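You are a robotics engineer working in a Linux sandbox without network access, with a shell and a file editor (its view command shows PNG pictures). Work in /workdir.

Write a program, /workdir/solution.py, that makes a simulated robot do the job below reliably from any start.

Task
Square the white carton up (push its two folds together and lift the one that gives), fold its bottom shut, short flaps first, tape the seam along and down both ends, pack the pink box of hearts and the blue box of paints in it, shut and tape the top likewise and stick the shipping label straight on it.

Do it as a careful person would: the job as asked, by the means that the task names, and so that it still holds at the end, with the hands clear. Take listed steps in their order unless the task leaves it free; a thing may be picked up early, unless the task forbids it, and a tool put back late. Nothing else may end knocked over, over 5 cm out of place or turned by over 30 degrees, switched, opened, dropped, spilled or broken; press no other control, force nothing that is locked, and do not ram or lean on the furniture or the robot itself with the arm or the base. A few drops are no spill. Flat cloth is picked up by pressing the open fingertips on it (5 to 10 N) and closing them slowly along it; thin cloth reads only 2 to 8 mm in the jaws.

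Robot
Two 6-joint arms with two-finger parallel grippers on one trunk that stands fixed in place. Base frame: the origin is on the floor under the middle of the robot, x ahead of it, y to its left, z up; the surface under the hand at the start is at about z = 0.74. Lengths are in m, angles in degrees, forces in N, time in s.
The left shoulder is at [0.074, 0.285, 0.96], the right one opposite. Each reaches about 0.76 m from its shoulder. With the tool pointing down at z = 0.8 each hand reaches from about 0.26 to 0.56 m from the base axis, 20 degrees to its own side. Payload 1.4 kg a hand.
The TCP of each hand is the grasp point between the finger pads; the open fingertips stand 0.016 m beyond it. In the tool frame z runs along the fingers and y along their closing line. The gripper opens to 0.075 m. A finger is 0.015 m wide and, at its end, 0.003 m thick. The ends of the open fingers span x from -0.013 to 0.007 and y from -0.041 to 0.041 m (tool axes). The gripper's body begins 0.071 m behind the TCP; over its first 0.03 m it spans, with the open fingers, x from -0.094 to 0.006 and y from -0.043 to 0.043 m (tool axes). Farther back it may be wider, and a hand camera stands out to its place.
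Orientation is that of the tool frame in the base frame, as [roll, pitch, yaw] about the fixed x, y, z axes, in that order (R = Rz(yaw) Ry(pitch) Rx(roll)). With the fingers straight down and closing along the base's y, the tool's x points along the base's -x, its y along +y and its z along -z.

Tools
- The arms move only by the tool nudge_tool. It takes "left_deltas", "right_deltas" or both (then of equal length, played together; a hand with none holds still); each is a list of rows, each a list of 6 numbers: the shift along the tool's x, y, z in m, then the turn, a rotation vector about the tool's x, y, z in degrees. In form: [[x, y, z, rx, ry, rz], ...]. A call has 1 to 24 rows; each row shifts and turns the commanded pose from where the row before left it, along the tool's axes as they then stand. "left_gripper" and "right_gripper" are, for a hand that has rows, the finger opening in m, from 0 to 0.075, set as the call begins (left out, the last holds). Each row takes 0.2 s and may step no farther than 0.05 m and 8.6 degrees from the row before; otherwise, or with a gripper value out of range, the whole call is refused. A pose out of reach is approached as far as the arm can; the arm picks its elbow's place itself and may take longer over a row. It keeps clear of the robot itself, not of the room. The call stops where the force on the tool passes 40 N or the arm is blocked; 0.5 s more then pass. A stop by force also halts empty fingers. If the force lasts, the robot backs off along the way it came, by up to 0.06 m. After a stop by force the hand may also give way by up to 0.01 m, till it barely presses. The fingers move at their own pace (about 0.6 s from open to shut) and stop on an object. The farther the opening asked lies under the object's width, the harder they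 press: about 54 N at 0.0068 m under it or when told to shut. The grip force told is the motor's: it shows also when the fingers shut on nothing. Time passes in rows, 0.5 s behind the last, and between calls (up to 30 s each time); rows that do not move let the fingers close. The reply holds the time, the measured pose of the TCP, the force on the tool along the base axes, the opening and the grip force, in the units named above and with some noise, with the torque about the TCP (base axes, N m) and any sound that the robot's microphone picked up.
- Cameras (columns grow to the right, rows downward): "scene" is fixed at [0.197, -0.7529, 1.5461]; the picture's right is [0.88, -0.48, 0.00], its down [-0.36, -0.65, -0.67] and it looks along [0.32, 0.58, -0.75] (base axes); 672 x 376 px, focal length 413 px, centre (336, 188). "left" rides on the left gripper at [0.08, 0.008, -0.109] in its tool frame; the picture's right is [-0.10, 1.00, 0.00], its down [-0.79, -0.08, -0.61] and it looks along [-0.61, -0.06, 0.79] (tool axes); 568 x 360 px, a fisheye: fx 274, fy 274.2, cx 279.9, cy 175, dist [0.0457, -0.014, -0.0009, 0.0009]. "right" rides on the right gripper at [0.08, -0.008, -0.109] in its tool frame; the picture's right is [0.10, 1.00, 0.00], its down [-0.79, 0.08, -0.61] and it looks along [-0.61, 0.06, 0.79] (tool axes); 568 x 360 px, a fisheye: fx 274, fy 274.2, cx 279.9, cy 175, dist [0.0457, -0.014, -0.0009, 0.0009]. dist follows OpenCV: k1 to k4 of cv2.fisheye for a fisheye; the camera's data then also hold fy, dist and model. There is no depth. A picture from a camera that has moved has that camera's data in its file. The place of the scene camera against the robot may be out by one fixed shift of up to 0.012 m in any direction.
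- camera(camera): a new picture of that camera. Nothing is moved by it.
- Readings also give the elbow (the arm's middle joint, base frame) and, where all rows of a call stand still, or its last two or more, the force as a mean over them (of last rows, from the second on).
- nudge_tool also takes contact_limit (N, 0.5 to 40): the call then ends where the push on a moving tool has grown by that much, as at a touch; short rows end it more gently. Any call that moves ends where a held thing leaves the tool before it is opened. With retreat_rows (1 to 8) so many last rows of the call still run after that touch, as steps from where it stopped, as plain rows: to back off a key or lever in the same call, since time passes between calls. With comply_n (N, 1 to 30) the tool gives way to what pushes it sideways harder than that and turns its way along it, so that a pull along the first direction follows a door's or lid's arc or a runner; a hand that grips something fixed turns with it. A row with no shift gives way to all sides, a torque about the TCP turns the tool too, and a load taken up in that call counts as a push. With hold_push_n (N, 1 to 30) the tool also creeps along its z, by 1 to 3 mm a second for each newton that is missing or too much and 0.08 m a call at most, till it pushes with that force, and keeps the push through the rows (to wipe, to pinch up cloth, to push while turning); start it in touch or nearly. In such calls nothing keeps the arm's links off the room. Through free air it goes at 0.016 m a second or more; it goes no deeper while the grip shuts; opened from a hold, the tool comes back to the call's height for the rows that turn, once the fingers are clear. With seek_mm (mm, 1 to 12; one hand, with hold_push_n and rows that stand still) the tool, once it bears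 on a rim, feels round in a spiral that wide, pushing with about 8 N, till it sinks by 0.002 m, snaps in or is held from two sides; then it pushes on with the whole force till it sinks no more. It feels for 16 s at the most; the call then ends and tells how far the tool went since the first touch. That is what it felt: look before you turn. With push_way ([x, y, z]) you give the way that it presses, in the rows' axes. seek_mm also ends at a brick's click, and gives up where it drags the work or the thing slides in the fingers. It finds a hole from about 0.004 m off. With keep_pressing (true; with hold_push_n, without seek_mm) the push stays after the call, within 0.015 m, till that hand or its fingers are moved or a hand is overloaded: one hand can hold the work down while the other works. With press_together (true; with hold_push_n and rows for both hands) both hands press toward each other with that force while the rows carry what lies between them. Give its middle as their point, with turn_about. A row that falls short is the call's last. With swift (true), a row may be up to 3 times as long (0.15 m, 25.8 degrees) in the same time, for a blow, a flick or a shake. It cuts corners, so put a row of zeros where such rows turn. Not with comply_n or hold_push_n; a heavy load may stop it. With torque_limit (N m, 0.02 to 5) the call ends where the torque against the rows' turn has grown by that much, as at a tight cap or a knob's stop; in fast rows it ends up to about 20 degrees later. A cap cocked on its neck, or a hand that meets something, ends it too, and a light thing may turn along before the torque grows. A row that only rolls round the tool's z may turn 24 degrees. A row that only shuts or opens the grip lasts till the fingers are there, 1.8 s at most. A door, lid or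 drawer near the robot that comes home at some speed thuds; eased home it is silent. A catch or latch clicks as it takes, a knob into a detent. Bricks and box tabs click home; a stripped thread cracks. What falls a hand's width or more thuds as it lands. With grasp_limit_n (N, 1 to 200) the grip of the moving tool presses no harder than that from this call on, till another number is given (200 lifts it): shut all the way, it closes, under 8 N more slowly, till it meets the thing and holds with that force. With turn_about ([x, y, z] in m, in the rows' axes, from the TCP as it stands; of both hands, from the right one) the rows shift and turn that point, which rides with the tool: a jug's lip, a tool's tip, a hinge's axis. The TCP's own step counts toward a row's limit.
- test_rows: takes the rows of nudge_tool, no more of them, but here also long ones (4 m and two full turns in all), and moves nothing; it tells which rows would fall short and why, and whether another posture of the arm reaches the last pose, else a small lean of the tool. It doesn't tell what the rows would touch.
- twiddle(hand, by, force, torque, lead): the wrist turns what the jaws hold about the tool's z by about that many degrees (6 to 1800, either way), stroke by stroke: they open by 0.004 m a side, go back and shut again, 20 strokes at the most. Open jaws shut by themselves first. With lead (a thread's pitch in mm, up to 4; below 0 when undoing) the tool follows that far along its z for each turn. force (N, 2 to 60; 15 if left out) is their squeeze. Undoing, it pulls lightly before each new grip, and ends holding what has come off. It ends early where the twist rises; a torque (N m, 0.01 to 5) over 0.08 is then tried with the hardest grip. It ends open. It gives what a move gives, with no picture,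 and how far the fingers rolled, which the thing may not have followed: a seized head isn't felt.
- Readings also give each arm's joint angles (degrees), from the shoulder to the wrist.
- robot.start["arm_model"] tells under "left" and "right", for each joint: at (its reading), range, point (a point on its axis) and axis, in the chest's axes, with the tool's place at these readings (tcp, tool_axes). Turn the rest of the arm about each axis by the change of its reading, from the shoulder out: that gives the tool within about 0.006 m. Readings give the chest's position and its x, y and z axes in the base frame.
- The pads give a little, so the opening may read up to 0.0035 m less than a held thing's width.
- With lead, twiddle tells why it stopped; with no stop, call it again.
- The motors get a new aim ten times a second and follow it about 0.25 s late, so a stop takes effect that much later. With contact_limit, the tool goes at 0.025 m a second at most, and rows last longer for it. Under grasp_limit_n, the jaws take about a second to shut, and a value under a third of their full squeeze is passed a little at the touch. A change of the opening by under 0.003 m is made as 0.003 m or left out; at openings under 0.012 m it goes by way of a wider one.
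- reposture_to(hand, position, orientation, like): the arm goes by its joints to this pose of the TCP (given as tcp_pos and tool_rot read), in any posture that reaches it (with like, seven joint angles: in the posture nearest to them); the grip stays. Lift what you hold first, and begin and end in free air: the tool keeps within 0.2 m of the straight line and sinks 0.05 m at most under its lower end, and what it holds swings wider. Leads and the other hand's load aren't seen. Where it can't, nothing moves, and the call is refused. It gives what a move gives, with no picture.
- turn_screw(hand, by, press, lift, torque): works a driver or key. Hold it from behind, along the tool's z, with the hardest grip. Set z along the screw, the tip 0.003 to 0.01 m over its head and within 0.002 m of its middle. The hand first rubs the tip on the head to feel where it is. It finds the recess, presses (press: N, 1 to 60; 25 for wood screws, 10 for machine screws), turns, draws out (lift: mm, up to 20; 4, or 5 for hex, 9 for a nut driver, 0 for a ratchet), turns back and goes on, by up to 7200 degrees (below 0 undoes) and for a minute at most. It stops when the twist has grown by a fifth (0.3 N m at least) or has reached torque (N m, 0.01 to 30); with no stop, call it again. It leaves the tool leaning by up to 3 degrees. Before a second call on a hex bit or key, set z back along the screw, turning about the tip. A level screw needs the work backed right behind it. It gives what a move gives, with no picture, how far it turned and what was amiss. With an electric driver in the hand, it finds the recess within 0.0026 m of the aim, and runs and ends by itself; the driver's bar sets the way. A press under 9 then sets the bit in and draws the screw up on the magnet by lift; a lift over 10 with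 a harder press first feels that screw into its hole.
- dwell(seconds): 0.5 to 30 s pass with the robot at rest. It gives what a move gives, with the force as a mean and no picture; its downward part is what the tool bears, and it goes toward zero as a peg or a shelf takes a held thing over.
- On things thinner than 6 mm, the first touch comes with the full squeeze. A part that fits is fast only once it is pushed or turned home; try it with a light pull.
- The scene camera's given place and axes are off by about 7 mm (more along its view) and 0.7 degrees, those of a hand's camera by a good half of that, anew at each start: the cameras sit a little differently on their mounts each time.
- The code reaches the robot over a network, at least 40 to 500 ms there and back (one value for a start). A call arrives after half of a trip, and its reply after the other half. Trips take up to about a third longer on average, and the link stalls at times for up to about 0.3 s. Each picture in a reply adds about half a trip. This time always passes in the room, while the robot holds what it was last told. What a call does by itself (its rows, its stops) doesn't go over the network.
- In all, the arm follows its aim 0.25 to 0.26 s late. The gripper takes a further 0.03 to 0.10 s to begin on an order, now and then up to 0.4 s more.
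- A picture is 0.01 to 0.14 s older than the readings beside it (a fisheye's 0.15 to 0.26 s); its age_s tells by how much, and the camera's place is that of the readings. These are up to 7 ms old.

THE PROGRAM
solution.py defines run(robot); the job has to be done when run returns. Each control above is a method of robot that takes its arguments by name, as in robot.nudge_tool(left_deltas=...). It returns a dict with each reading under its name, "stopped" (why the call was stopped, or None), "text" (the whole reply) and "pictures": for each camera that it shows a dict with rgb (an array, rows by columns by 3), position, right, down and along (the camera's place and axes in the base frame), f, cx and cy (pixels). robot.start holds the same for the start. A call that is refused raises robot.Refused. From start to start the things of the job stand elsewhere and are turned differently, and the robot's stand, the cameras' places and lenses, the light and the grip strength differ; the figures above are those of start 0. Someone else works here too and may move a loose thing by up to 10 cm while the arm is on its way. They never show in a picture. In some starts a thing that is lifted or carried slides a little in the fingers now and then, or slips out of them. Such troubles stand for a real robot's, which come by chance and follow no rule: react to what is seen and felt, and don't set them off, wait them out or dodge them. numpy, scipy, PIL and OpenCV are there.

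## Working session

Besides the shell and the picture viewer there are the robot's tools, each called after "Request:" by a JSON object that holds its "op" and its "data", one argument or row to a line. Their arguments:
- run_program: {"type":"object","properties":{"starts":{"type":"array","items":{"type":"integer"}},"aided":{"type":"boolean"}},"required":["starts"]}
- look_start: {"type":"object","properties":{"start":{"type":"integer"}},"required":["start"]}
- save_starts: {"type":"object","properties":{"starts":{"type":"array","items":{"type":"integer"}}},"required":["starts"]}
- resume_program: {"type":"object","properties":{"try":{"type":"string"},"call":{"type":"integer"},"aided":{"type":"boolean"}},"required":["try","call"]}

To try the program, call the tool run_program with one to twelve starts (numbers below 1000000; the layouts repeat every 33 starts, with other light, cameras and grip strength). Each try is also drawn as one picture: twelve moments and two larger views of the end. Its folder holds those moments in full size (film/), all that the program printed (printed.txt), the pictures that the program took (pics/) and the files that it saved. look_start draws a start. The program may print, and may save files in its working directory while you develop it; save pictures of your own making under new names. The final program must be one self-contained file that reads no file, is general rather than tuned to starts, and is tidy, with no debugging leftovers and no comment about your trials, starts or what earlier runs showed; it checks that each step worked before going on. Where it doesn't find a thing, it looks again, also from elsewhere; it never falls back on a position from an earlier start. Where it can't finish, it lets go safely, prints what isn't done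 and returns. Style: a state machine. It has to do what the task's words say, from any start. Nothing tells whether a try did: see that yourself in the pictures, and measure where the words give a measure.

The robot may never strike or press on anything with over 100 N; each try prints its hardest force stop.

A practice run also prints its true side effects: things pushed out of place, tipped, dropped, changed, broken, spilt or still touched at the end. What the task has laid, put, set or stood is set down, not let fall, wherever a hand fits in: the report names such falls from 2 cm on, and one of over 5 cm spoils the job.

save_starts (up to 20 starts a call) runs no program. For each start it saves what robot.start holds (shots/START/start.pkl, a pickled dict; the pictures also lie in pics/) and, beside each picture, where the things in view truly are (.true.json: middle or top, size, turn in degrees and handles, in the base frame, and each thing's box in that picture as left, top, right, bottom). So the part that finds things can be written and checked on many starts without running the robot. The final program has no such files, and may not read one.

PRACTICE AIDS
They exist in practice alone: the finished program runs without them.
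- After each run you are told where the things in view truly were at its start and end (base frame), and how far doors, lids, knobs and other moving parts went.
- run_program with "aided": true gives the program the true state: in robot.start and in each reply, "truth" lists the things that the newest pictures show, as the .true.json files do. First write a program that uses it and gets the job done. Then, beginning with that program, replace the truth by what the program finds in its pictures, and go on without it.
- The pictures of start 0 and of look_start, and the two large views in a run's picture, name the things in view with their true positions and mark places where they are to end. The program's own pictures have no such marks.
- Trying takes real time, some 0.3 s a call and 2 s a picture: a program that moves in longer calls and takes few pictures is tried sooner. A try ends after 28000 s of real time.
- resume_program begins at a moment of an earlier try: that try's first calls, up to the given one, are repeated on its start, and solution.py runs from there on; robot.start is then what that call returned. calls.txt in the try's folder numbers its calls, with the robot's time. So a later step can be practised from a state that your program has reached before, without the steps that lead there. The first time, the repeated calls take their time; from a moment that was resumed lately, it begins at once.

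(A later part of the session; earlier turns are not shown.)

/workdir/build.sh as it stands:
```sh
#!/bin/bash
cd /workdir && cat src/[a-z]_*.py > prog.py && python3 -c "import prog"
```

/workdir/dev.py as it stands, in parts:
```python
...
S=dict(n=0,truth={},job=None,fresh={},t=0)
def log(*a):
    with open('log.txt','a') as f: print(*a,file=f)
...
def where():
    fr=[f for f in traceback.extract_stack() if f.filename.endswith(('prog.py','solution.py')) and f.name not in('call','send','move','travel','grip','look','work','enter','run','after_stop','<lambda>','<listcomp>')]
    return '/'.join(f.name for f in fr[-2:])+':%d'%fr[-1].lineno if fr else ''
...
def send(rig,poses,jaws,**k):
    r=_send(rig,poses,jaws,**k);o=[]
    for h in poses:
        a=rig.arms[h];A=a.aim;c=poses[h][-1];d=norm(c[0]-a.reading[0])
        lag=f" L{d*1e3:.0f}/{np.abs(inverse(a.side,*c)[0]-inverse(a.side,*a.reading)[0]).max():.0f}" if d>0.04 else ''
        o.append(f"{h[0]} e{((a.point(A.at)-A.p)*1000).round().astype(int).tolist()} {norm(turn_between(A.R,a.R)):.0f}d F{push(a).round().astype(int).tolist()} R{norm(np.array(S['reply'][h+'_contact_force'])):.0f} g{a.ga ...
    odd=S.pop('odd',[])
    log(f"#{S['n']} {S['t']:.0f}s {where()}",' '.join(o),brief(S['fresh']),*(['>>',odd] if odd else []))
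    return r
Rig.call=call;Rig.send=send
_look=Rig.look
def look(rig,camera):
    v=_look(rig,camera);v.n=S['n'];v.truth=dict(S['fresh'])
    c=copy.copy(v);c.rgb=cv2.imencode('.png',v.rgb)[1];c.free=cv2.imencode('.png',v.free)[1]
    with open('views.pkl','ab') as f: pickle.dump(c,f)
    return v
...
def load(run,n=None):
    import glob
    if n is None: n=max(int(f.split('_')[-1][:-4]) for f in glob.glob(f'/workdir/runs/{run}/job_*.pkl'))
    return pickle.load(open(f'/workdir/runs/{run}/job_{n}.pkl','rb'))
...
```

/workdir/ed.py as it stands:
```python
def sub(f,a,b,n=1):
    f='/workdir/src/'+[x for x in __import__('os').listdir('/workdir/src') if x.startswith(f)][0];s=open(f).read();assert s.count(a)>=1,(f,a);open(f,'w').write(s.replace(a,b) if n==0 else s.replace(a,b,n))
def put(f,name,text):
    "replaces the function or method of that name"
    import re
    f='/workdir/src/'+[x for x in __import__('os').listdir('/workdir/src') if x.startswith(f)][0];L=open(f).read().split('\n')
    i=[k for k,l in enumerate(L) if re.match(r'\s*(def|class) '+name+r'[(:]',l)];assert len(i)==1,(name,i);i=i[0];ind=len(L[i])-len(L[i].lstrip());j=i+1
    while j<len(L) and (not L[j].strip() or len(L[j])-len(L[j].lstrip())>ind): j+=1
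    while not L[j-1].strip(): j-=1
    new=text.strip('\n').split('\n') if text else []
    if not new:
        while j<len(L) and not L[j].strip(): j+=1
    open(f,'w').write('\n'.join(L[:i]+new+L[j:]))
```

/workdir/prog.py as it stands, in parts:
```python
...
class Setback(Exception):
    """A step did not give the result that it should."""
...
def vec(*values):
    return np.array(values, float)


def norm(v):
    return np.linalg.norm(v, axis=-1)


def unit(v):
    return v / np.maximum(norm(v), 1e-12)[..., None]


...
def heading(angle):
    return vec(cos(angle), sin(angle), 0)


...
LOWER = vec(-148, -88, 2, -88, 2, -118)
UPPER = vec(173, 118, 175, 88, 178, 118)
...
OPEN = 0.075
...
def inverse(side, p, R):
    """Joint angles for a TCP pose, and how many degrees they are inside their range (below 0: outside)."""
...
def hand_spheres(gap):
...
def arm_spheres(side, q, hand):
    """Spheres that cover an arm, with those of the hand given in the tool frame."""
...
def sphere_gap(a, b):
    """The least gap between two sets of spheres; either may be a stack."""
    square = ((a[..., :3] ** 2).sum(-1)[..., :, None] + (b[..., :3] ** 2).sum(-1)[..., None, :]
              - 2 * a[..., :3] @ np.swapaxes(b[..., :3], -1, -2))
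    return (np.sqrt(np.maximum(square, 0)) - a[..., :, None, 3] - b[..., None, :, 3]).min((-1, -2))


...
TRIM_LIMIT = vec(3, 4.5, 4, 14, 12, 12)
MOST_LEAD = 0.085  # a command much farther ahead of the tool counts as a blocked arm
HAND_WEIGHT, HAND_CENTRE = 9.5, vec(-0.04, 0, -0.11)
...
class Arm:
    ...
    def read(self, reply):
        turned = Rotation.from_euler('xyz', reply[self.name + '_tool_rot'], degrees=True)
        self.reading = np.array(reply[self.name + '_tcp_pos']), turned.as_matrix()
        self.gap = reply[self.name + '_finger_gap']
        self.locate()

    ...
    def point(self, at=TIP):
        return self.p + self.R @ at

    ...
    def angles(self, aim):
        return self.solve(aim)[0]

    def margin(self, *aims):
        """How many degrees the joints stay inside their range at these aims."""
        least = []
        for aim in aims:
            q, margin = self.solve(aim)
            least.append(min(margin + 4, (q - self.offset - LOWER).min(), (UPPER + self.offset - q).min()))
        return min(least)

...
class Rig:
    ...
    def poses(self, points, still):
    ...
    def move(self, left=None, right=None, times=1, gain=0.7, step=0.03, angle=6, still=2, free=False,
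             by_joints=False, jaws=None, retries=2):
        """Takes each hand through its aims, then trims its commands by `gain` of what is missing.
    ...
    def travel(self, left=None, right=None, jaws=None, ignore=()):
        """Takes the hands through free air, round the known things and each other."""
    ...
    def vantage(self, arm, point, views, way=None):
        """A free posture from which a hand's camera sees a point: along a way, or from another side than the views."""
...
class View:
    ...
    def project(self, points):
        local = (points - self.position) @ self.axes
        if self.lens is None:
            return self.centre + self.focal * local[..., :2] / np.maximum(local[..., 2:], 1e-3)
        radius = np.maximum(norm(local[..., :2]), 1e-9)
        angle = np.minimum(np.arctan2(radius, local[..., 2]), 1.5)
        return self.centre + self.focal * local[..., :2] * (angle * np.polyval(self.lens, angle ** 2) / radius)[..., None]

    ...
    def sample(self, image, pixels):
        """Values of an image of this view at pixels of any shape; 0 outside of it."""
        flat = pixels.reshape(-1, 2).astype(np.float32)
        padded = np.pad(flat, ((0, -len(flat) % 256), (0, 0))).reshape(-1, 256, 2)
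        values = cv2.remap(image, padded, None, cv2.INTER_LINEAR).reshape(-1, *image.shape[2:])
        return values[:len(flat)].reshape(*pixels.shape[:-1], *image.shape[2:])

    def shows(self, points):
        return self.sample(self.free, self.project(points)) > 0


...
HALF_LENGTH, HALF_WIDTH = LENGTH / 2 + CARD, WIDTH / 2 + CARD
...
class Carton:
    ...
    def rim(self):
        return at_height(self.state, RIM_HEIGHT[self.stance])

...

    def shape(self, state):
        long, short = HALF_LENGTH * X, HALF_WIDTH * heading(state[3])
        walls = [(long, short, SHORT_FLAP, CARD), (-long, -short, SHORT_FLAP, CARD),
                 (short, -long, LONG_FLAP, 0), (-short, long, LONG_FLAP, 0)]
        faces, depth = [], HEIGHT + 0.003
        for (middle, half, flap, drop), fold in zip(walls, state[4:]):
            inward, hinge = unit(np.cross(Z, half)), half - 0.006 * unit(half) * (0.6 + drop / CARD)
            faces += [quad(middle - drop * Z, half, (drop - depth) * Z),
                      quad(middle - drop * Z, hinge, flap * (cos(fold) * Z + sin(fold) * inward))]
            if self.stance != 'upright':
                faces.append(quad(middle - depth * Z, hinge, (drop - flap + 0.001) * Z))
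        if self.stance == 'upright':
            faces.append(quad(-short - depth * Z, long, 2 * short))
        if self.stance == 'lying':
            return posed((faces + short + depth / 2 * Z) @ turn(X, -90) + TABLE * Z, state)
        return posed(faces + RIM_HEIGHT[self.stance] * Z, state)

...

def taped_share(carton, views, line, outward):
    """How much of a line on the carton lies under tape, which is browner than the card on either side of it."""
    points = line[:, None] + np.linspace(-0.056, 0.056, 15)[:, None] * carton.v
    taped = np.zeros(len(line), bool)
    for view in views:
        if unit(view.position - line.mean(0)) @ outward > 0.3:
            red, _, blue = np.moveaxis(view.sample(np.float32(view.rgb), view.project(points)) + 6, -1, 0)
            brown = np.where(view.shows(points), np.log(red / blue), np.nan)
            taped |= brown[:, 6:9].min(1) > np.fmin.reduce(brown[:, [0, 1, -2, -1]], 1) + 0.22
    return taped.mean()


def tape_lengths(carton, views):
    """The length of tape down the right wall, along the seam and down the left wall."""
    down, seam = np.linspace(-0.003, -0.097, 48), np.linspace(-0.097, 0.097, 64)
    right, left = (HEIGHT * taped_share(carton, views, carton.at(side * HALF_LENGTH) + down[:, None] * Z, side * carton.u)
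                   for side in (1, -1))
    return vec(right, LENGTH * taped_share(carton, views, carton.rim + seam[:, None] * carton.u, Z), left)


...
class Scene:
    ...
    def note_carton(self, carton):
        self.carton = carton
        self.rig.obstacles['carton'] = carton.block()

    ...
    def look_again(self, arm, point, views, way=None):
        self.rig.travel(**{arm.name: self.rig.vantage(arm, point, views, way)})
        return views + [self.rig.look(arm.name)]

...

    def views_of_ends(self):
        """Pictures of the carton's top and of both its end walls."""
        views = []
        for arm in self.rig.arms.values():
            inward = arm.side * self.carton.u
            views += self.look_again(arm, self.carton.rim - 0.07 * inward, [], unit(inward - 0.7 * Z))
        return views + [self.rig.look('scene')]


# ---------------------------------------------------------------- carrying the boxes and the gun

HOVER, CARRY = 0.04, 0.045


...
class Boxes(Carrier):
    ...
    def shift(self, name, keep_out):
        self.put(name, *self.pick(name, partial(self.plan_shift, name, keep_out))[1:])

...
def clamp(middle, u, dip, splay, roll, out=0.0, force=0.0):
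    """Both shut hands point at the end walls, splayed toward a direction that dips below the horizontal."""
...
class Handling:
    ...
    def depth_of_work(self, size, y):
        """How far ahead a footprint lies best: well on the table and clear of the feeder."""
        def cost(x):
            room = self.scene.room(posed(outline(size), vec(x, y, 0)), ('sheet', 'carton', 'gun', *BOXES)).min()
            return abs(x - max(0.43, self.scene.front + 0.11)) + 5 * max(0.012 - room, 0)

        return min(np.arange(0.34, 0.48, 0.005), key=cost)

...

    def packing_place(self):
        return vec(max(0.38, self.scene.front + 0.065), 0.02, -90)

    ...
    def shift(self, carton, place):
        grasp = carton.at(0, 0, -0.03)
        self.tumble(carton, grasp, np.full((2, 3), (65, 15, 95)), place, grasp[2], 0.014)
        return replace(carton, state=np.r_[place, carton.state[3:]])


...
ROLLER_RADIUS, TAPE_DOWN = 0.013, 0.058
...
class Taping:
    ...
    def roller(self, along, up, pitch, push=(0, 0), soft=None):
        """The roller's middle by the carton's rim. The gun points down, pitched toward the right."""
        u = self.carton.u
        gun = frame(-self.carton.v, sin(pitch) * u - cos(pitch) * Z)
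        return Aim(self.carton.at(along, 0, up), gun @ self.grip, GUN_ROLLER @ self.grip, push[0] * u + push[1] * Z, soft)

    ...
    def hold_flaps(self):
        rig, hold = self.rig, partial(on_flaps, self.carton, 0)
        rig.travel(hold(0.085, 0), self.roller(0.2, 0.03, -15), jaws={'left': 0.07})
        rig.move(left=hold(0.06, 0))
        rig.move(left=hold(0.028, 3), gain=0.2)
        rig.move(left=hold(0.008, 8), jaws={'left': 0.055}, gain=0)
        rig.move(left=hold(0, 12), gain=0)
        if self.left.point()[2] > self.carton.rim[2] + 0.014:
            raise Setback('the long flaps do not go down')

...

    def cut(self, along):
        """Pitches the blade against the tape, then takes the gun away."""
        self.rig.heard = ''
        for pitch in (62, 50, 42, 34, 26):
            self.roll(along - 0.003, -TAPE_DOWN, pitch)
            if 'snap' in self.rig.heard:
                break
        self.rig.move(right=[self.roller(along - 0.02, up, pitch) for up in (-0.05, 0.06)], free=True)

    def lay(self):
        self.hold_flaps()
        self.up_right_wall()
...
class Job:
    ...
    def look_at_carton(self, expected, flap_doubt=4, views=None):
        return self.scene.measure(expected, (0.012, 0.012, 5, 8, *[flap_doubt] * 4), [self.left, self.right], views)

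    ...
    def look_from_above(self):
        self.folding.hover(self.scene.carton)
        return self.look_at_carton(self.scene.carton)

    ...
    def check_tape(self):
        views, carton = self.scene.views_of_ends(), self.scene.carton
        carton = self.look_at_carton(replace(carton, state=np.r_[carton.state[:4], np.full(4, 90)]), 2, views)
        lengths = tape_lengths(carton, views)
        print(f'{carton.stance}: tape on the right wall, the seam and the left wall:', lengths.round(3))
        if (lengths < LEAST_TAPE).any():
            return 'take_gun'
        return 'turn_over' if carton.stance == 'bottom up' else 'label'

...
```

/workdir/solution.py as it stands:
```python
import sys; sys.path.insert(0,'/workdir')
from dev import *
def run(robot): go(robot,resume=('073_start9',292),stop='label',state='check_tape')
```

View /workdir/v/m.png

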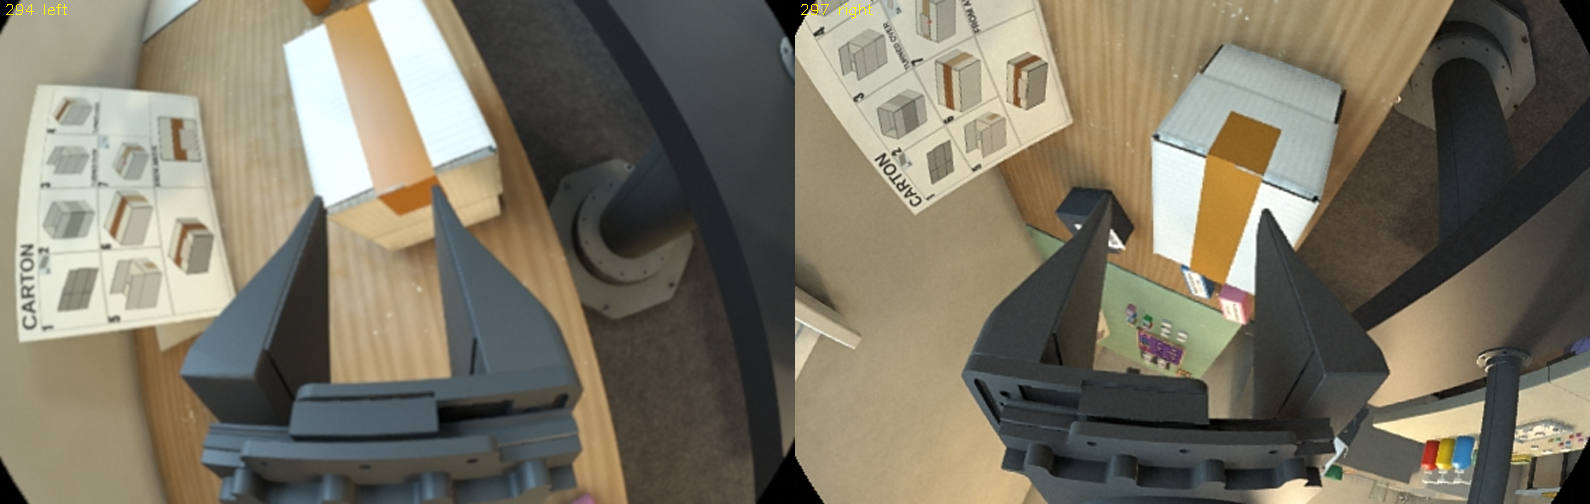

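```bash
cd /workdir && python3 - <<'E'
from ed import *
put('g','views_of_ends','''
    def views_of_ends(self):
        """Pictures that show the carton's top and both its end walls."""
        views = []
        for arm in self.rig.arms.values():
            outward = -arm.side * self.carton.u
            points = self.carton.strip(HALF_LENGTH * outward, HALF_LENGTH * outward - 0.07 * Z)
            for _ in range(3):
                views = self.look_again(arm, points.mean((0, 1)), views, unit(-outward - 0.7 * Z))
                if views[-1].shows(points).mean() > 0.97:
                    break
        return views + [self.rig.look('scene')]
''')
sub('f','''    def shape(self, state):''','''    def strip(self, start, end):
        """Rows of points across the carton, along a line between two places given from the middle of its rim."""
        return self.rim + np.linspace(start, end, 50)[:, None] + np.linspace(-0.056, 0.056, 15)[:, None] * self.v

    def shape(self, state):''')
put('f','taped_share','''
def taped_share(views, strip, outward):
    """How much of a strip lies under tape, which is browner than the card on either side of it."""
    taped = np.zeros(len(strip), bool)
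    for view in views:
        if unit(view.position - strip.mean((0, 1))) @ outward > 0.3:
            red, _, blue = np.moveaxis(view.sample(np.float32(view.rgb), view.project(strip)) + 6, -1, 0)
            brown = np.where(view.shows(strip), np.log(red / blue), np.nan)
            taped |= brown[:, 6:9].min(1) > np.fmin.reduce(brown[:, [0, 1, -2, -1]], 1) + 0.22
    return taped.mean()
''')
put('f','tape_lengths','''
def tape_lengths(carton, views):
    """The length of tape down the right wall, along the seam and down the left wall."""
    end, down = HALF_LENGTH * carton.u, -0.08 * Z
    lines = [(end, end + down, carton.u), (0.96 * end, -0.96 * end, Z), (-end, down - end, -carton.u)]
    return vec(*(norm(b - a) * taped_share(views, carton.strip(a, b), outward) for a, b, outward in lines))
''')
sub('g',"self.rig.travel(**{arm.name: self.rig.vantage(arm, point, views, way)})","self.rig.travel(**{arm.name: self.rig.vantage(arm, point, views, way)}, jaws={arm.name: OPEN})")
sub('b','MOST_LEAD = 0.085','MOST_LEAD = 0.08')
sub('j','''        rig.move(left=hold(0.008, 8), jaws={'left': 0.055}, gain=0)
        rig.move(left=hold(0, 12), gain=0)
        if self.left.point()[2] > self.carton.rim[2] + 0.014:''','''        rig.move(left=hold(0.01, 8), jaws={'left': 0.055}, gain=0)
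        rig.move(left=hold(0.008, 13), gain=0)
        if self.left.point()[2] > self.carton.rim[2] + 0.02:''')
put('j','cut','''
    def cut(self, along):
        """Pitches the blade against the tape, then takes the gun away."""
        self.rig.heard = ''
        self.rig.move(right=[self.roller(along - 0.004, -TAPE_DOWN, pitch) for pitch in (60, 45, 30)], free=True)
        for out, up in ((0.02, -0.05), (0.02, 0.06), (0.05, 0.11)):
            if up < 0.1 or 'snap' not in self.rig.heard:
                self.rig.move(right=self.roller(along - out, up, 26), free=True)
        if 'snap' not in self.rig.heard:
            raise Setback('the tape is not cut')
''')
s=open('dev.py').read()
s=s.replace("""    odd=S.pop('odd',[])
""","""    odd=S.pop('odd',[])
    A=list(rig.arms.values());cm=[arm_spheres(a.side,inverse(a.side,*(poses[a.name][-1] if a.name in poses else a.command))[0],hand_spheres(a.gap)) for a in A];ms=[arm_spheres(a.side,inverse(a.side,*a.reading)[0],hand_spheres(a.gap)) for a in A]
    G=[sphere_gap(a,b)*1e3 for a,b in((ms[0],ms[1]),(ms[0],cm[1]),(cm[0],ms[1]),(cm[0],cm[1]))]
    if min(G)<35: o.append('G%.0f/%.0f/%.0f/%.0f'%tuple(G))
""")
open('dev.py','w').write(s)
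E
./build.sh && ./rs 073_start9 292 "stop='label',state='check_tape'"
```

```text
(no output)
```

Request:
{"op": "resume_program", "data": {
  "try": "073_start9",
  "call": 292,
  "aided": true
}}

```text
start 9: the program ran to its end; ended at 540 s after 10 calls; force stops 0; side effects: none; picture: runs/075_start9/film.png
truly, at the start (base frame, m): pink box of hearts middle [0.503, 0.27, 0.76], turned 41.0 degrees; white carton inside top [0.473, -0.012, 0.813], turned -112.0 degrees; blue box of paints middle [0.37, 0.251, 0.757], turned -12.0 degrees; shipping label middle [0.655, 0.244, 0.815], turned -65.0 degrees; white carton back bottom flap middle [0.381, -0.126, 0.751], turned to 0.0 degrees (shut 90.0, open 0.0); white carton right bottom flap middle [0.374, -0.155, 0.744], turned to -0.0 degrees (shut 90.0, open 0.0); white carton front bottom flap middle [0.434, 0.004, 0.742], turned to 0.0 degrees (shut 90.0, open 0.0); white carton left bottom flap middle [0.449, 0.03, 0.748], turned to 0.0 degrees (shut 90.0, open 0.0); white carton back wall middle [0.461, -0.158, 0.751], turned to 178.0 degrees (shut 90.0, open 0.0); white carton right wall middle [0.45, -0.187, 0.744], turned to 2.0 degrees (shut 90.0, open 0.0); white carton left wall middle [0.526, -0.001, 0.748], turned to 2.0 degrees (shut 90.0, open 0.0); white carton back top flap middle [0.541, -0.191, 0.751], turned to 0.0 degrees (shut 90.0, open 0.0); white carton right top flap middle [0.526, -0.217, 0.744], turned to -0.0 degrees (shut 90.0, open 0.0); white carton front top flap middle [0.594, -0.061, 0.742], turned to 0.0 degrees (shut 90.0, open 0.0); white carton left top flap middle [0.602, -0.032, 0.748], turned to 0.0 degrees (shut 90.0, open 0.0); label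 feeder middle [0.685, 0.258, 0.777], turned -65.0 degrees
truly, at the end (base frame, m): white carton middle [0.352, -0.092, 0.861], turned -88.0 degrees; pink box of hearts middle [0.348, 0.41, 0.76], turned 19.0 degrees; white carton inside top [0.424, -0.089, 0.906], turned -88.0 degrees; blue box of paints middle [0.449, 0.362, 0.757], turned -161.0 degrees; shipping label middle [0.655, 0.244, 0.815], turned -65.0 degrees; white carton right wall middle [0.427, -0.193, 0.861], turned to 88.4 degrees (shut 90.0, open 0.0); white carton left wall middle [0.42, 0.01, 0.861], turned to 88.4 degrees (shut 90.0, open 0.0); white carton right top flap middle [0.427, -0.193, 0.779], turned to -0.0 degrees (shut 90.0, open 0.0); white carton left top flap middle [0.42, 0.01, 0.779], turned to 0.0 degrees (shut 90.0, open 0.0); white carton right bottom flap middle [0.427, -0.157, 0.908], turned to 90.0 degrees (shut 90.0, open 0.0); white carton left bottom flap middle [0.421, -0.025, 0.908], turned to 90.0 degrees (shut 90.0, open 0.0); white carton front bottom flap middle [0.388, -0.091, 0.912], turned to 90.3 degrees (shut 90.0, open 0.0); white carton back bottom flap middle [0.46, -0.092, 0.912], turned to 90.1 degrees (shut 90.0, open 0.0); white carton back wall middle [0.496, -0.091, 0.861], turned to 91.6 degrees (shut 90.0, open 0.0); white carton front top flap middle [0.351, -0.092, 0.775], turned to -0.9 degrees (shut 90.0, open 0.0); white carton back top flap middle [0.495, -0.091, 0.775], turned to 0.5 degrees (shut 90.0, open 0.0)
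truly, parts that move: white carton back bottom flap turns from 90 (shut) to 0 (open) degrees: 0 at the start, 0 to 90.1 on the way, 90.1 at the end; white carton right bottom flap turns from 90 (shut) to 0 (open) degrees: -0 at the start, -0 to 90 on the way, 90 at the end; white carton front bottom flap turns from 90 (shut) to 0 (open) degrees: 0 at the start, 0 to 90.3 on the way, 90.3 at the end; white carton left bottom flap turns from 90 (shut) to 0 (open) degrees: 0 at the start, 0 to 90 on the way, 90 at the end; white carton back wall turns from 90 (shut) to 0 (open) degrees: 178 at the start, 91.6 to 178 on the way, 91.6 at the end; white carton right wall turns from 90 (shut) to 0 (open) degrees: 2 at the start, 2 to 88.4 on the way, 88.4 at the end; white carton left wall turns from 90 (shut) to 0 (open) degrees: 2 at the start, 2 to 88.4 on the way, 88.4 at the end; white carton back top flap turns from 90 (shut) to 0 (open) degrees: 0 at the start, 0 to 0.5 on the way, 0.5 at the end
bottom up: tape on the right wall, the seam and the left wall: [0.059 0.199 0.061]
ck(f'the {self.name} hand cannot reach {aim.p.round(2)}')
prog.Setback: the right hand cannot reach [ 0.43 -0.22  0.85]
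```

```bash
cd /workdir && W=200 ./lg 292 400; cat runs/$(ls runs | tail -1)/printed.txt
```

```text
== #292 0s check_tape
#294 look_again:1261 l e[-1 -1 -2] 1d F[0 1 1] R3 g75 BW=92 Bb=90 Fb=90 Lb=90 Rb=90 |352 -92 861 y-88 t90
#296 look_again:1261 r e[-2 1 -3] 1d F[0 0 0] R3 g75 BW=92 Bb=90 Fb=90 Lb=90 Rb=90 |352 -92 861 y-88 t90
#299 look_again:1261 r e[0 0 3] 1d F[0 0 0] R3 g75 BW=92 Bb=90 Fb=90 Lb=90 Rb=90 |352 -92 861 y-88 t90
   fit card lrrs s0.87 [430,-98,-89,89,90,90,88,88] +- [0.2,0.6,0.1,0.7]
== #301 536s turn_over
#302 tumble:1696 l e[-2 -1 -1] 1d F[-1 1 1] R2 g0 r e[-1 2 -4] 1d F[-3 -3 2] R2 g0 BW=92 Bb=90 Fb=90 Lb=90 Rb=90 |352 -92 861 y-88 t90
!! SETBACK  the right hand cannot reach [ 0.43 -0.22  0.85] line 379
bottom up: tape on the right wall, the seam and the left wall: [0.059 0.199 0.061]
ck(f'the {self.name} hand cannot reach {aim.p.round(2)}')
prog.Setback: the right hand cannot reach [ 0.43 -0.22  0.85]
```

```bash
cd /workdir && cat > t1.py <<'E'
from dev import *
job=load('075_start9',301)[0];L,R=job.left,job.right
print(L.offset,R.offset)
def m(x,y,z,pose,az=-90):
    a=clamp(vec(x,y,z),heading(az),*pose,0.0);b=clamp(vec(x,y,z),heading(az),*pose,0.012)
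    return L.margin(a['left'],b['left']),R.margin(a['right'],b['right'])
def lim(arm,aim):
    q=arm.angles(aim);d=np.r_[q-LOWER,UPPER-q];k=d.argmin();return f"J{k%6+1}{'-+'[k//6]}"
for pose,z in (((37,15,10),0.842),((37,20,10),0.842),((50,15,-3),0.842),((20,15,27),0.842),((70,15,153),0.813),((65,15,95),0.88),((65,15,95),0.81),((50,15,-15),0.813),((65,15,61),0.862)):
    print(pose,z)
    for x in (0.38,0.42,0.46):
        print('  x',x,' '.join('%3.0f/%3.0f'%m(x,y,z,pose) for y in (-0.12,-0.09,-0.06,-0.03,0,0.03)),lim(R,clamp(vec(x,-0.1,z),heading(-90),*pose)['right']))
E
python3 t1.py
```

```text
[-0.016 -0.103 -0.388 -5.414 -2.58  -1.264] [-0.905  0.88   0.222  2.115 -0.12  -0.397]
(37, 15, 10) 0.842
  x 0.38  11/-61  11/-39  11/  1  14/ 12  19/ 12  14/  4 J6-
  x 0.42  19/-54  19/-26  20/  8  23/ 12  19/ 17  14/ 14 J6-
  x 0.46  27/-44  27/-16  27/  9  23/ 12  18/ 16  14/ 21 J6-
(37, 20, 10) 0.842
  x 0.38  15/-40  15/-10  15/ 13  17/ 15  20/ 13  20/  7 J6-
  x 0.42  23/-28  23/ -1  23/ 14  26/ 18  25/ 22  20/ 17 J6-
  x 0.46  30/-17  30/  6  31/ 14  29/ 18  25/ 23  20/ 25 J6-
(50, 15, -3) 0.842
  x 0.38  20/-61  21/-42  23/-12  24/ 12  19/ 17  14/ 18 J6-
  x 0.42  28/-54  29/-33  27/ -6  23/ 12  18/ 16  14/ 21 J6-
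  x 0.46  34/-47  30/-26  26/ -1  22/ 12  18/ 16  15/ 20 J6-
(20, 15, 27) 0.842
  x 0.38  -1/-59  -3/-40  -4/  5  -3/ -2  -1/-11   7/-14 J6-
  x 0.42   7/-62   6/-18   5/  6   6/  7   9/ -0  14/ -4 J6-
  x 0.46  14/-48  14/  0  14/  7  15/ 11  17/  8  14/  5 J6-
(70, 15, 153) 0.813
  x 0.38  10/ 18  15/ 15  21/ 13  18/ 12  15/ 13  14/ 16 J5-
  x 0.42  12/ 17  17/ 14  20/ 13  18/ 12  15/ 13  15/ 15 J5-
  x 0.46  14/ 16  19/ 14  20/ 13  17/ 12  15/ 13  15/ 15 J5-
(65, 15, 95) 0.88
  x 0.38  30/ 13  26/ 13  23/ 12  19/ 12  16/ 14  14/ 17 J5-
  x 0.42  29/ 11  25/ 13  22/ 12  19/ 12  16/ 14  14/ 17 J5-
  x 0.46  27/  9  24/ 12  21/ 12  18/ 12  16/ 14  14/ 16 J5-
(65, 15, 95) 0.81
  x 0.38  30/ 16  26/ 13  23/ 12  19/ 12  16/ 14  14/ 17 J5-
  x 0.42  29/ 15  25/ 13  22/ 12  19/ 12  16/ 14  14/ 17 J5-
  x 0.46  27/ 14  24/ 12  21/ 12  18/ 12  16/ 14  14/ 16 J5-
(50, 15, -15) 0.813
  x 0.38  11/-56  11/-56  13/-25  18/  5  19/ 17   8/  6 J6-
  x 0.42  20/-60  21/-47  23/-19  23/  6  18/ 16   9/ 18 J6-
  x 0.46  29/-60  30/-39  26/-14  22/  7  18/ 16  10/ 20 J6-
(65, 15, 61) 0.862
  x 0.38  32/ 15  28/ 13  24/ 12  20/ 12  17/ 15  15/ 18 J5-
  x 0.42  30/ 14  26/ 13  23/ 12  19/ 12  17/ 14  15/ 17 J5-
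  x 0.46  28/ 13  25/ 12  22/ 12  19/ 13  16/ 14  15/ 17 J5-
```

```bash
cd /workdir && python3 - <<'E'
from ed import *
put('z','turn_over','''
    def centre_carton(self):
        carton, goal = self.scene.carton, self.handling.turning_place()
        if abs(carton.state[1] - goal[1]) < 0.02 and abs(carton.state[2] - goal[2]) < 6:
            return 'turn_over'
        self.look_at_carton(self.handling.shift(carton, goal))
        return 'centre_carton'

    def turn_over(self):
        self.scene.note_carton(self.handling.turn_over(self.scene.carton))
        self.look_from_above()
        return 'pack'
''')
sub('z',"return 'turn_over' if carton.stance","return 'centre_carton' if carton.stance")
sub('i','''    def packing_place(self):''','''    def turning_place(self):
        return vec(self.depth_of_work(vec(0.26, 0.22), 0), 0, -90)

    def packing_place(self):''')
E
./build.sh && ./rs 075_start9 301 "stop='label',state='centre_carton'"
```

```text
(no output)
```

Request:
{"op": "resume_program", "data": {
  "try": "075_start9",
  "call": 301,
  "aided": true
}}

```text
start 9: the program ran to its end; ended at 624 s after 44 calls; force stops 0; side effects: ro hearts was dropped, not set down; pink box of hearts was let fall 6 cm into its place; picture: runs/076_start9/film.png
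truly, at the start (base frame, m): pink box of hearts middle [0.503, 0.27, 0.76], turned 41.0 degrees; white carton inside top [0.473, -0.012, 0.813], turned -112.0 degrees; blue box of paints middle [0.37, 0.251, 0.757], turned -12.0 degrees; shipping label middle [0.655, 0.244, 0.815], turned -65.0 degrees; white carton back bottom flap middle [0.381, -0.126, 0.751], turned to 0.0 degrees (shut 90.0, open 0.0); white carton right bottom flap middle [0.374, -0.155, 0.744], turned to -0.0 degrees (shut 90.0, open 0.0); white carton front bottom flap middle [0.434, 0.004, 0.742], turned to 0.0 degrees (shut 90.0, open 0.0); white carton left bottom flap middle [0.449, 0.03, 0.748], turned to 0.0 degrees (shut 90.0, open 0.0); white carton back wall middle [0.461, -0.158, 0.751], turned to 178.0 degrees (shut 90.0, open 0.0); white carton right wall middle [0.45, -0.187, 0.744], turned to 2.0 degrees (shut 90.0, open 0.0); white carton left wall middle [0.526, -0.001, 0.748], turned to 2.0 degrees (shut 90.0, open 0.0); white carton back top flap middle [0.541, -0.191, 0.751], turned to 0.0 degrees (shut 90.0, open 0.0); white carton right top flap middle [0.526, -0.217, 0.744], turned to -0.0 degrees (shut 90.0, open 0.0); white carton front top flap middle [0.594, -0.061, 0.742], turned to 0.0 degrees (shut 90.0, open 0.0); white carton left top flap middle [0.602, -0.032, 0.748], turned to 0.0 degrees (shut 90.0, open 0.0); label feeder middle [0.685, 0.258, 0.777], turned -65.0 degrees
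truly, at the end (base frame, m): white carton middle [0.446, 0.028, 0.792], turned -89.0 degrees; pink box of hearts middle [0.37, 0.403, 0.76], turned 13.0 degrees; blue box of paints middle [0.449, 0.362, 0.757], turned -161.0 degrees; shipping label middle [0.655, 0.244, 0.815], turned -65.0 degrees; white carton left top flap middle [0.372, 0.126, 0.875], turned to 0.0 degrees (shut 90.0, open 0.0); white carton left wall middle [0.372, 0.126, 0.793], turned to 88.4 degrees (shut 90.0, open 0.0); red tape gun middle [0.398, -0.538, 0.769], turned 63.0 degrees; white carton right top flap middle [0.376, -0.077, 0.875], turned to -0.0 degrees (shut 90.0, open 0.0); white carton right wall middle [0.376, -0.077, 0.793], turned to 88.4 degrees (shut 90.0, open 0.0); white carton left bottom flap middle [0.373, 0.091, 0.746], turned to 89.8 degrees (shut 90.0, open 0.0); white carton front top flap middle [0.446, 0.028, 0.879], turned to -0.4 degrees (shut 90.0, open 0.0); label feeder middle [0.685, 0.258, 0.777], turned -65.0 degrees; white carton back top flap middle [0.303, 0.021, 0.879], turned to 0.6 degrees (shut 90.0, open 0.0); white carton back wall middle [0.302, 0.021, 0.793], turned to 91.6 degrees (shut 90.0, open 0.0); white carton back bottom flap middle [0.338, 0.022, 0.742], turned to 89.9 degrees (shut 90.0, open 0.0)
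truly, parts that move: white carton back bottom flap turns from 90 (shut) to 0 (open) degrees: 0 at the start, 0 to 90.1 on the way, 89.9 at the end; white carton right bottom flap turns from 90 (shut) to 0 (open) degrees: -0 at the start, -0 to 90 on the way, 89.8 at the end; white carton front bottom flap turns from 90 (shut) to 0 (open) degrees: 0 at the start, 0 to 90.3 on the way, 90.2 at the end; white carton left bottom flap turns from 90 (shut) to 0 (open) degrees: 0 at the start, 0 to 90 on the way, 89.8 at the end; white carton back wall turns from 90 (shut) to 0 (open) degrees: 178 at the start, 91.6 to 178 on the way, 91.6 at the end; white carton right wall turns from 90 (shut) to 0 (open) degrees: 2 at the start, 2 to 88.4 on the way, 88.4 at the end; white carton left wall turns from 90 (shut) to 0 (open) degrees: 2 at the start, 2 to 88.4 on the way, 88.4 at the end; white carton back top flap turns from 90 (shut) to 0 (open) degrees: 0 at the start, 0 to 0.6 on the way, 0.6 at the end
in after_stop
    raise Slipped(f'the {arm.name} hand lost what it held')
prog.Slipped: the left hand lost what it held
```

```bash
cd /workdir && W=200 ./lg 301 400; cat runs/$(ls runs | tail -1)/printed.txt
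```

```text
== #301 0s centre_carton
#302 tumble:1699 l e[0 0 2] 0d F[0 0 0] R2 g0 r e[-1 1 0] 0d F[-1 -1 1] R3 g0 BW=92 Bb=90 Fb=90 Lb=90 Rb=90 |352 -92 861 y-88 t90
#303 tumble:1700 l e[1 -2 2] 0d F[0 1 0] R3 g0 r e[-1 0 -1] 0d F[-1 0 1] R3 g0 BW=92 Bb=90 Fb=90 Lb=90 Rb=90 |352 -92 861 y-88 t90
#304 tumble:1700 l e[0 1 -1] 0d F[0 0 0] R0 g0 r e[0 0 0] 0d F[0 0 0] R4 g0 BW=92 Bb=90 Fb=90 Lb=90 Rb=90 |352 -92 861 y-88 t90
#305 tumble:1702 l e[-3 1 1] 1d F[0 -3 0] R7 g0 r e[-1 0 -1] 1d F[0 3 0] R7 g0 BW=92 Bb=90 Fb=90 Lb=90 Rb=90 |354 -93 861 y-88 t90
#306 tumble:1702 l e[-2 1 0] 1d F[0 -7 0] R9 g0 r e[-1 0 -1] 1d F[0 7 1] R9 g0 BW=92 Bb=90 Fb=90 Lb=90 Rb=90 |354 -93 861 y-88 t90
#307 tumble:1709 l e[-1 1 -5] 1d F[0 -7 0] R6 g0 r e[0 1 2] 0d F[0 6 1] R7 g0 BW=92 Bb=90 Fb=90 Lb=90 Rb=90 |355 -93 874 y-88 t90
#308 tumble:1711 l e[-2 0 -8] 2d F[-1 -6 1] R6 g0 r e[-2 0 1] 1d F[0 7 0] R8 g0 BW=92 Bb=90 Fb=90 Lb=90 Rb=90 |351 3 874 y-88 t92
#309 tumble:1713 l e[-2 0 -6] 2d F[0 -6 1] R5 g0 r e[-1 -1 2] 1d F[0 7 0] R6 g0 BW=92 Bb=90 Fb=90 Lb=90 Rb=90 |351 3 873 y-88 t91
#310 tumble:1713 l e[-1 0 8] 1d F[0 -8 -1] R9 g0 r e[-1 0 6] 1d F[0 7 -1] R10 g0 BW=92 Bb=90 Fb=90 Lb=90 Rb=90 |353 5 861 y-89 t90
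#311 tumble:1714 l e[-2 1 -2] 1d F[1 -1 0] R2 g0 r e[0 1 0] 0d F[0 0 0] R1 g0 BW=92 Bb=90 Fb=90 Lb=90 Rb=90 |352 5 861 y-89 t90
#312 tumble:1715 l e[1 0 3] 1d F[1 0 -1] R1 g0 r e[0 1 6] 0d F[0 0 0] R2 g0 BW=92 Bb=90 Fb=90 Lb=90 Rb=90 |352 5 861 y-89 t90
   fit card slr s0.73 [435,9,-90,81,90,90,85,92] +- [0.5,0.9,0.5,0.8]
== #315 557s centre_carton
== #315 557s turn_over
#317 tumble:1699 l e[1 1 3] 0d F[1 -1 0] R2 g0 r e[-2 1 -5] 1d F[-1 -2 1] R2 g0 Bb=90 Fb=90 Lb=90 Rb=90 |352 5 861 y-89 t90
#318 tumble:1700 l e[2 1 2] 0d F[0 -1 0] R3 g0 r e[-2 0 -3] 1d F[-1 -1 1] R3 g0 Bb=90 Fb=90 Lb=90 Rb=90 |352 8 861 y-89 t90
#319 tumble:1700 l e[-3 -1 0] 0d F[0 0 0] R2 g0 r e[0 1 0] 0d F[-1 -2 1] R3 g0 Bb=90 Fb=90 Lb=90 Rb=90 |352 9 861 y-89 t90
#320 tumble:1702 l e[-1 0 1] 0d F[1 -4 0] R5 g0 r e[1 -1 1] 0d F[0 3 0] R4 g0 Bb=90 Fb=90 Lb=90 Rb=90 |355 14 861 y-89 t90
#321 tumble:1702 l e[0 1 1] 0d F[0 -8 0] R8 g0 r e[2 -1 2] 1d F[0 7 0] R8 g0 Bb=90 Fb=90 Lb=90 Rb=90 |356 14 861 y-89 t90
#322 tumble:1709 l e[0 0 -3] 0d F[0 -7 1] R6 g0 r e[3 -1 3] 1d F[-1 6 0] R6 g0 Bb=90 Fb=90 Lb=90 Rb=90 |356 14 913 y-89 t91
#323 tumble:1711 l e[-1 0 -5] 1d F[0 -7 2] R7 g0 r e[2 0 3] 1d F[-1 5 0] R7 g0 Bb=90 Fb=90 Lb=90 Rb=90 |373 21 958 y-89 t134
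#324 tumble:1711 l e[1 0 -4] 1d F[-1 -6 1] R6 g0 r e[-1 0 1] 0d F[-1 5 0] R7 g0 Bb=90 Fb=90 Lb=90 Rb=90 |413 24 968 y-90 t177
#325 tumble:1711 l e[1 0 -5] 1d F[2 -8 2] R7 g0 r e[0 -1 3] 1d F[0 7 0] R8 g0 Bb=90 Fb=90 Lb=90 Rb=90 |446 27 939 y-89 t138
#326 tumble:1711 l e[-1 2 -7] 2d F[-1 -8 1] R9 g0 r e[-2 -1 4] 1d F[0 6 -1] R10 g0 Bb=90 Fb=90 Lb=90 Rb=90 |445 28 883 y-88 t94
#327 tumble:1713 l e[3 2 -4] 2d F[0 -8 1] R10 g0 r e[-3 -1 4] 1d F[0 6 0] R10 g0 Bb=90 Fb=90 Lb=90 Rb=90 |446 26 815 y-90 t93
#328 tumble:1713 l e[6 1 4] 2d F[-1 -7 -1] R10 g0 r e[-1 -1 4] 1d F[-1 6 -1] R11 g0 Bb=90 Fb=90 Lb=90 Rb=90 |448 26 795 y-90 t90
#329 tumble:1714 l e[0 -1 -1] 1d F[1 0 0] R1 g0 r e[0 3 -1] 0d F[-1 -3 0] R3 g0 Bb=90 Fb=90 Lb=90 Rb=90 |446 28 792 y-89 t90
#330 tumble:1715 l e[-3 -1 2] 1d F[2 -1 -1] R2 g0 r e[-1 2 1] 1d F[-1 -2 0] R2 g0 Bb=90 Fb=90 Lb=90 Rb=90 |446 28 792 y-89 t90
#331 hover:1782 r e[-1 1 -3] 0d F[0 0 0] R3 g60 Bb=90 Fb=90 Lb=90 Rb=90 |446 28 792 y-89 t90
#332 hover:1782 l e[-2 3 -3] 1d F[0 0 0] R3 g60 Bb=90 Fb=90 Lb=90 Rb=90 |446 28 792 y-89 t90
   fit card slr s0.73 [382,21,-90,90,4,-5,1,1] +- [0.3,0.7,0.2,0.6]
== #335 602s pack
#336 607s pack:2068 r e[-3 -1 -2] 1d F[0 0 1] R4 g60 BW=92 Fb=90 Lb=90 Rb=90 |446 28 792 y-89 t90
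#337 pick:1375 l e[-4 -2 -3] 1d F[1 0 0] R1 g75 BW=92 Fb=90 Lb=90 Rb=90 |446 28 792 y-89 t90
   fit red sl s0.98 [362,408,109] +- [0.6,0.7,0.8]
#340 go:1360 l e[0 -1 1] 0d F[0 1 -1] R1 g75 BW=92 Fb=90 Lb=90 Rb=90 |446 28 792 y-89 t90
#341 go:1360 l e[-3 1 -1] 1d F[0 0 0] R1 g75 BW=92 Fb=90 Lb=90 Rb=90 |446 28 792 y-89 t90
#342 go:1360 l e[5 0 2] 1d F[0 0 -1] R1 g75 BW=92 Fb=90 Lb=90 Rb=90 |446 28 792 y-89 t90
#343 pick:1383 l e[4 0 2] 0d F[0 0 -1] R2 g55 BW=92 Fb=90 Lb=90 Rb=90 |446 28 792 y-89 t90
#344 go:1360 l e[-3 0 -1] 1d F[1 0 1] R3 g55 BW=92 Fb=90 Lb=90 Rb=90 |446 28 792 y-89 t90
#345 pack:1464 l e[28 305 -47] 17d F[1 1 -2] R2 g37 L299/43 BW=92 Fb=90 Lb=90 Rb=90 |446 28 792 y-89 t90 >> ['stopped in row 7 (left hand): the held thing left the tool; the commanded pose is now the 
!! SETBACK  the left hand lost what it held line 500
in after_stop
    raise Slipped(f'the {arm.name} hand lost what it held')
prog.Slipped: the left hand lost what it held
```

```bash
cd /workdir && ./rs 076_start9 335 "stop='label'"
```

```text
(no output)
```

Request:
{"op": "resume_program", "data": {
  "try": "076_start9",
  "call": 335,
  "aided": true
}}

```text
start 9: the program ran to its end; ended at 852 s after 125 calls; force stops 0; side effects: ro carton back top is still touched; ro carton front top is still touched; ro gun is still touched; ro gun does not stay where it was left; picture: runs/077_start9/film.png
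truly, at the start (base frame, m): pink box of hearts middle [0.503, 0.27, 0.76], turned 41.0 degrees; white carton inside top [0.473, -0.012, 0.813], turned -112.0 degrees; blue box of paints middle [0.37, 0.251, 0.757], turned -12.0 degrees; shipping label middle [0.655, 0.244, 0.815], turned -65.0 degrees; white carton back bottom flap middle [0.381, -0.126, 0.751], turned to 0.0 degrees (shut 90.0, open 0.0); white carton right bottom flap middle [0.374, -0.155, 0.744], turned to -0.0 degrees (shut 90.0, open 0.0); white carton front bottom flap middle [0.434, 0.004, 0.742], turned to 0.0 degrees (shut 90.0, open 0.0); white carton left bottom flap middle [0.449, 0.03, 0.748], turned to 0.0 degrees (shut 90.0, open 0.0); white carton back wall middle [0.461, -0.158, 0.751], turned to 178.0 degrees (shut 90.0, open 0.0); white carton right wall middle [0.45, -0.187, 0.744], turned to 2.0 degrees (shut 90.0, open 0.0); white carton left wall middle [0.526, -0.001, 0.748], turned to 2.0 degrees (shut 90.0, open 0.0); white carton back top flap middle [0.541, -0.191, 0.751], turned to 0.0 degrees (shut 90.0, open 0.0); white carton right top flap middle [0.526, -0.217, 0.744], turned to -0.0 degrees (shut 90.0, open 0.0); white carton front top flap middle [0.594, -0.061, 0.742], turned to 0.0 degrees (shut 90.0, open 0.0); white carton left top flap middle [0.602, -0.032, 0.748], turned to 0.0 degrees (shut 90.0, open 0.0); label feeder middle [0.685, 0.258, 0.777], turned -65.0 degrees
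truly, at the end (base frame, m): white carton middle [0.492, -0.093, 0.792], turned -91.0 degrees; blue box of paints middle [0.415, -0.09, 0.805], turned -1.0 degrees; shipping label middle [0.655, 0.244, 0.815], turned -65.0 degrees; white carton front top flap middle [0.463, -0.092, 0.863], turned to 55.5 degrees (shut 90.0, open 0.0); white carton back top flap middle [0.383, -0.094, 0.852], turned to 75.4 degrees (shut 90.0, open 0.0); white carton left top flap middle [0.423, -0.027, 0.84], turned to 88.3 degrees (shut 90.0, open 0.0); red tape gun middle [0.417, -0.369, 0.991], turned 86.0 degrees; white carton right top flap middle [0.418, -0.159, 0.84], turned to 89.0 degrees (shut 90.0, open 0.0); white carton back wall middle [0.348, -0.093, 0.792], turned to 91.6 degrees (shut 90.0, open 0.0); white carton left wall middle [0.422, 0.009, 0.792], turned to 88.4 degrees (shut 90.0, open 0.0); white carton right wall middle [0.418, -0.195, 0.792], turned to 88.4 degrees (shut 90.0, open 0.0); carton leaflet middle [0.847, -0.17, 0.873], turned -83.0 degrees; label feeder middle [0.685, 0.258, 0.777], turned -65.0 degrees
truly, parts that move: white carton back bottom flap turns from 90 (shut) to 0 (open) degrees: 0 at the start, 0 to 90.1 on the way, 90 at the end; white carton right bottom flap turns from 90 (shut) to 0 (open) degrees: -0 at the start, -0 to 90 on the way, 89.7 at the end; white carton front bottom flap turns from 90 (shut) to 0 (open) degrees: 0 at the start, 0 to 90.3 on the way, 90.1 at the end; white carton left bottom flap turns from 90 (shut) to 0 (open) degrees: 0 at the start, 0 to 90 on the way, 89.7 at the end; white carton back wall turns from 90 (shut) to 0 (open) degrees: 178 at the start, 91.6 to 178 on the way, 91.6 at the end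; white carton right wall turns from 90 (shut) to 0 (open) degrees: 2 at the start, 2 to 88.4 on the way, 88.4 at the end; white carton left wall turns from 90 (shut) to 0 (open) degrees: 2 at the start, 2 to 88.4 on the way, 88.4 at the end; white carton back top flap turns from 90 (shut) to 0 (open) degrees: 0 at the start, 0 to 80.9 on the way, 75.4 at the end
opped in row 3 (left hand): the arm was blocked (hand on something outside); the commanded pose is now the measured one
```

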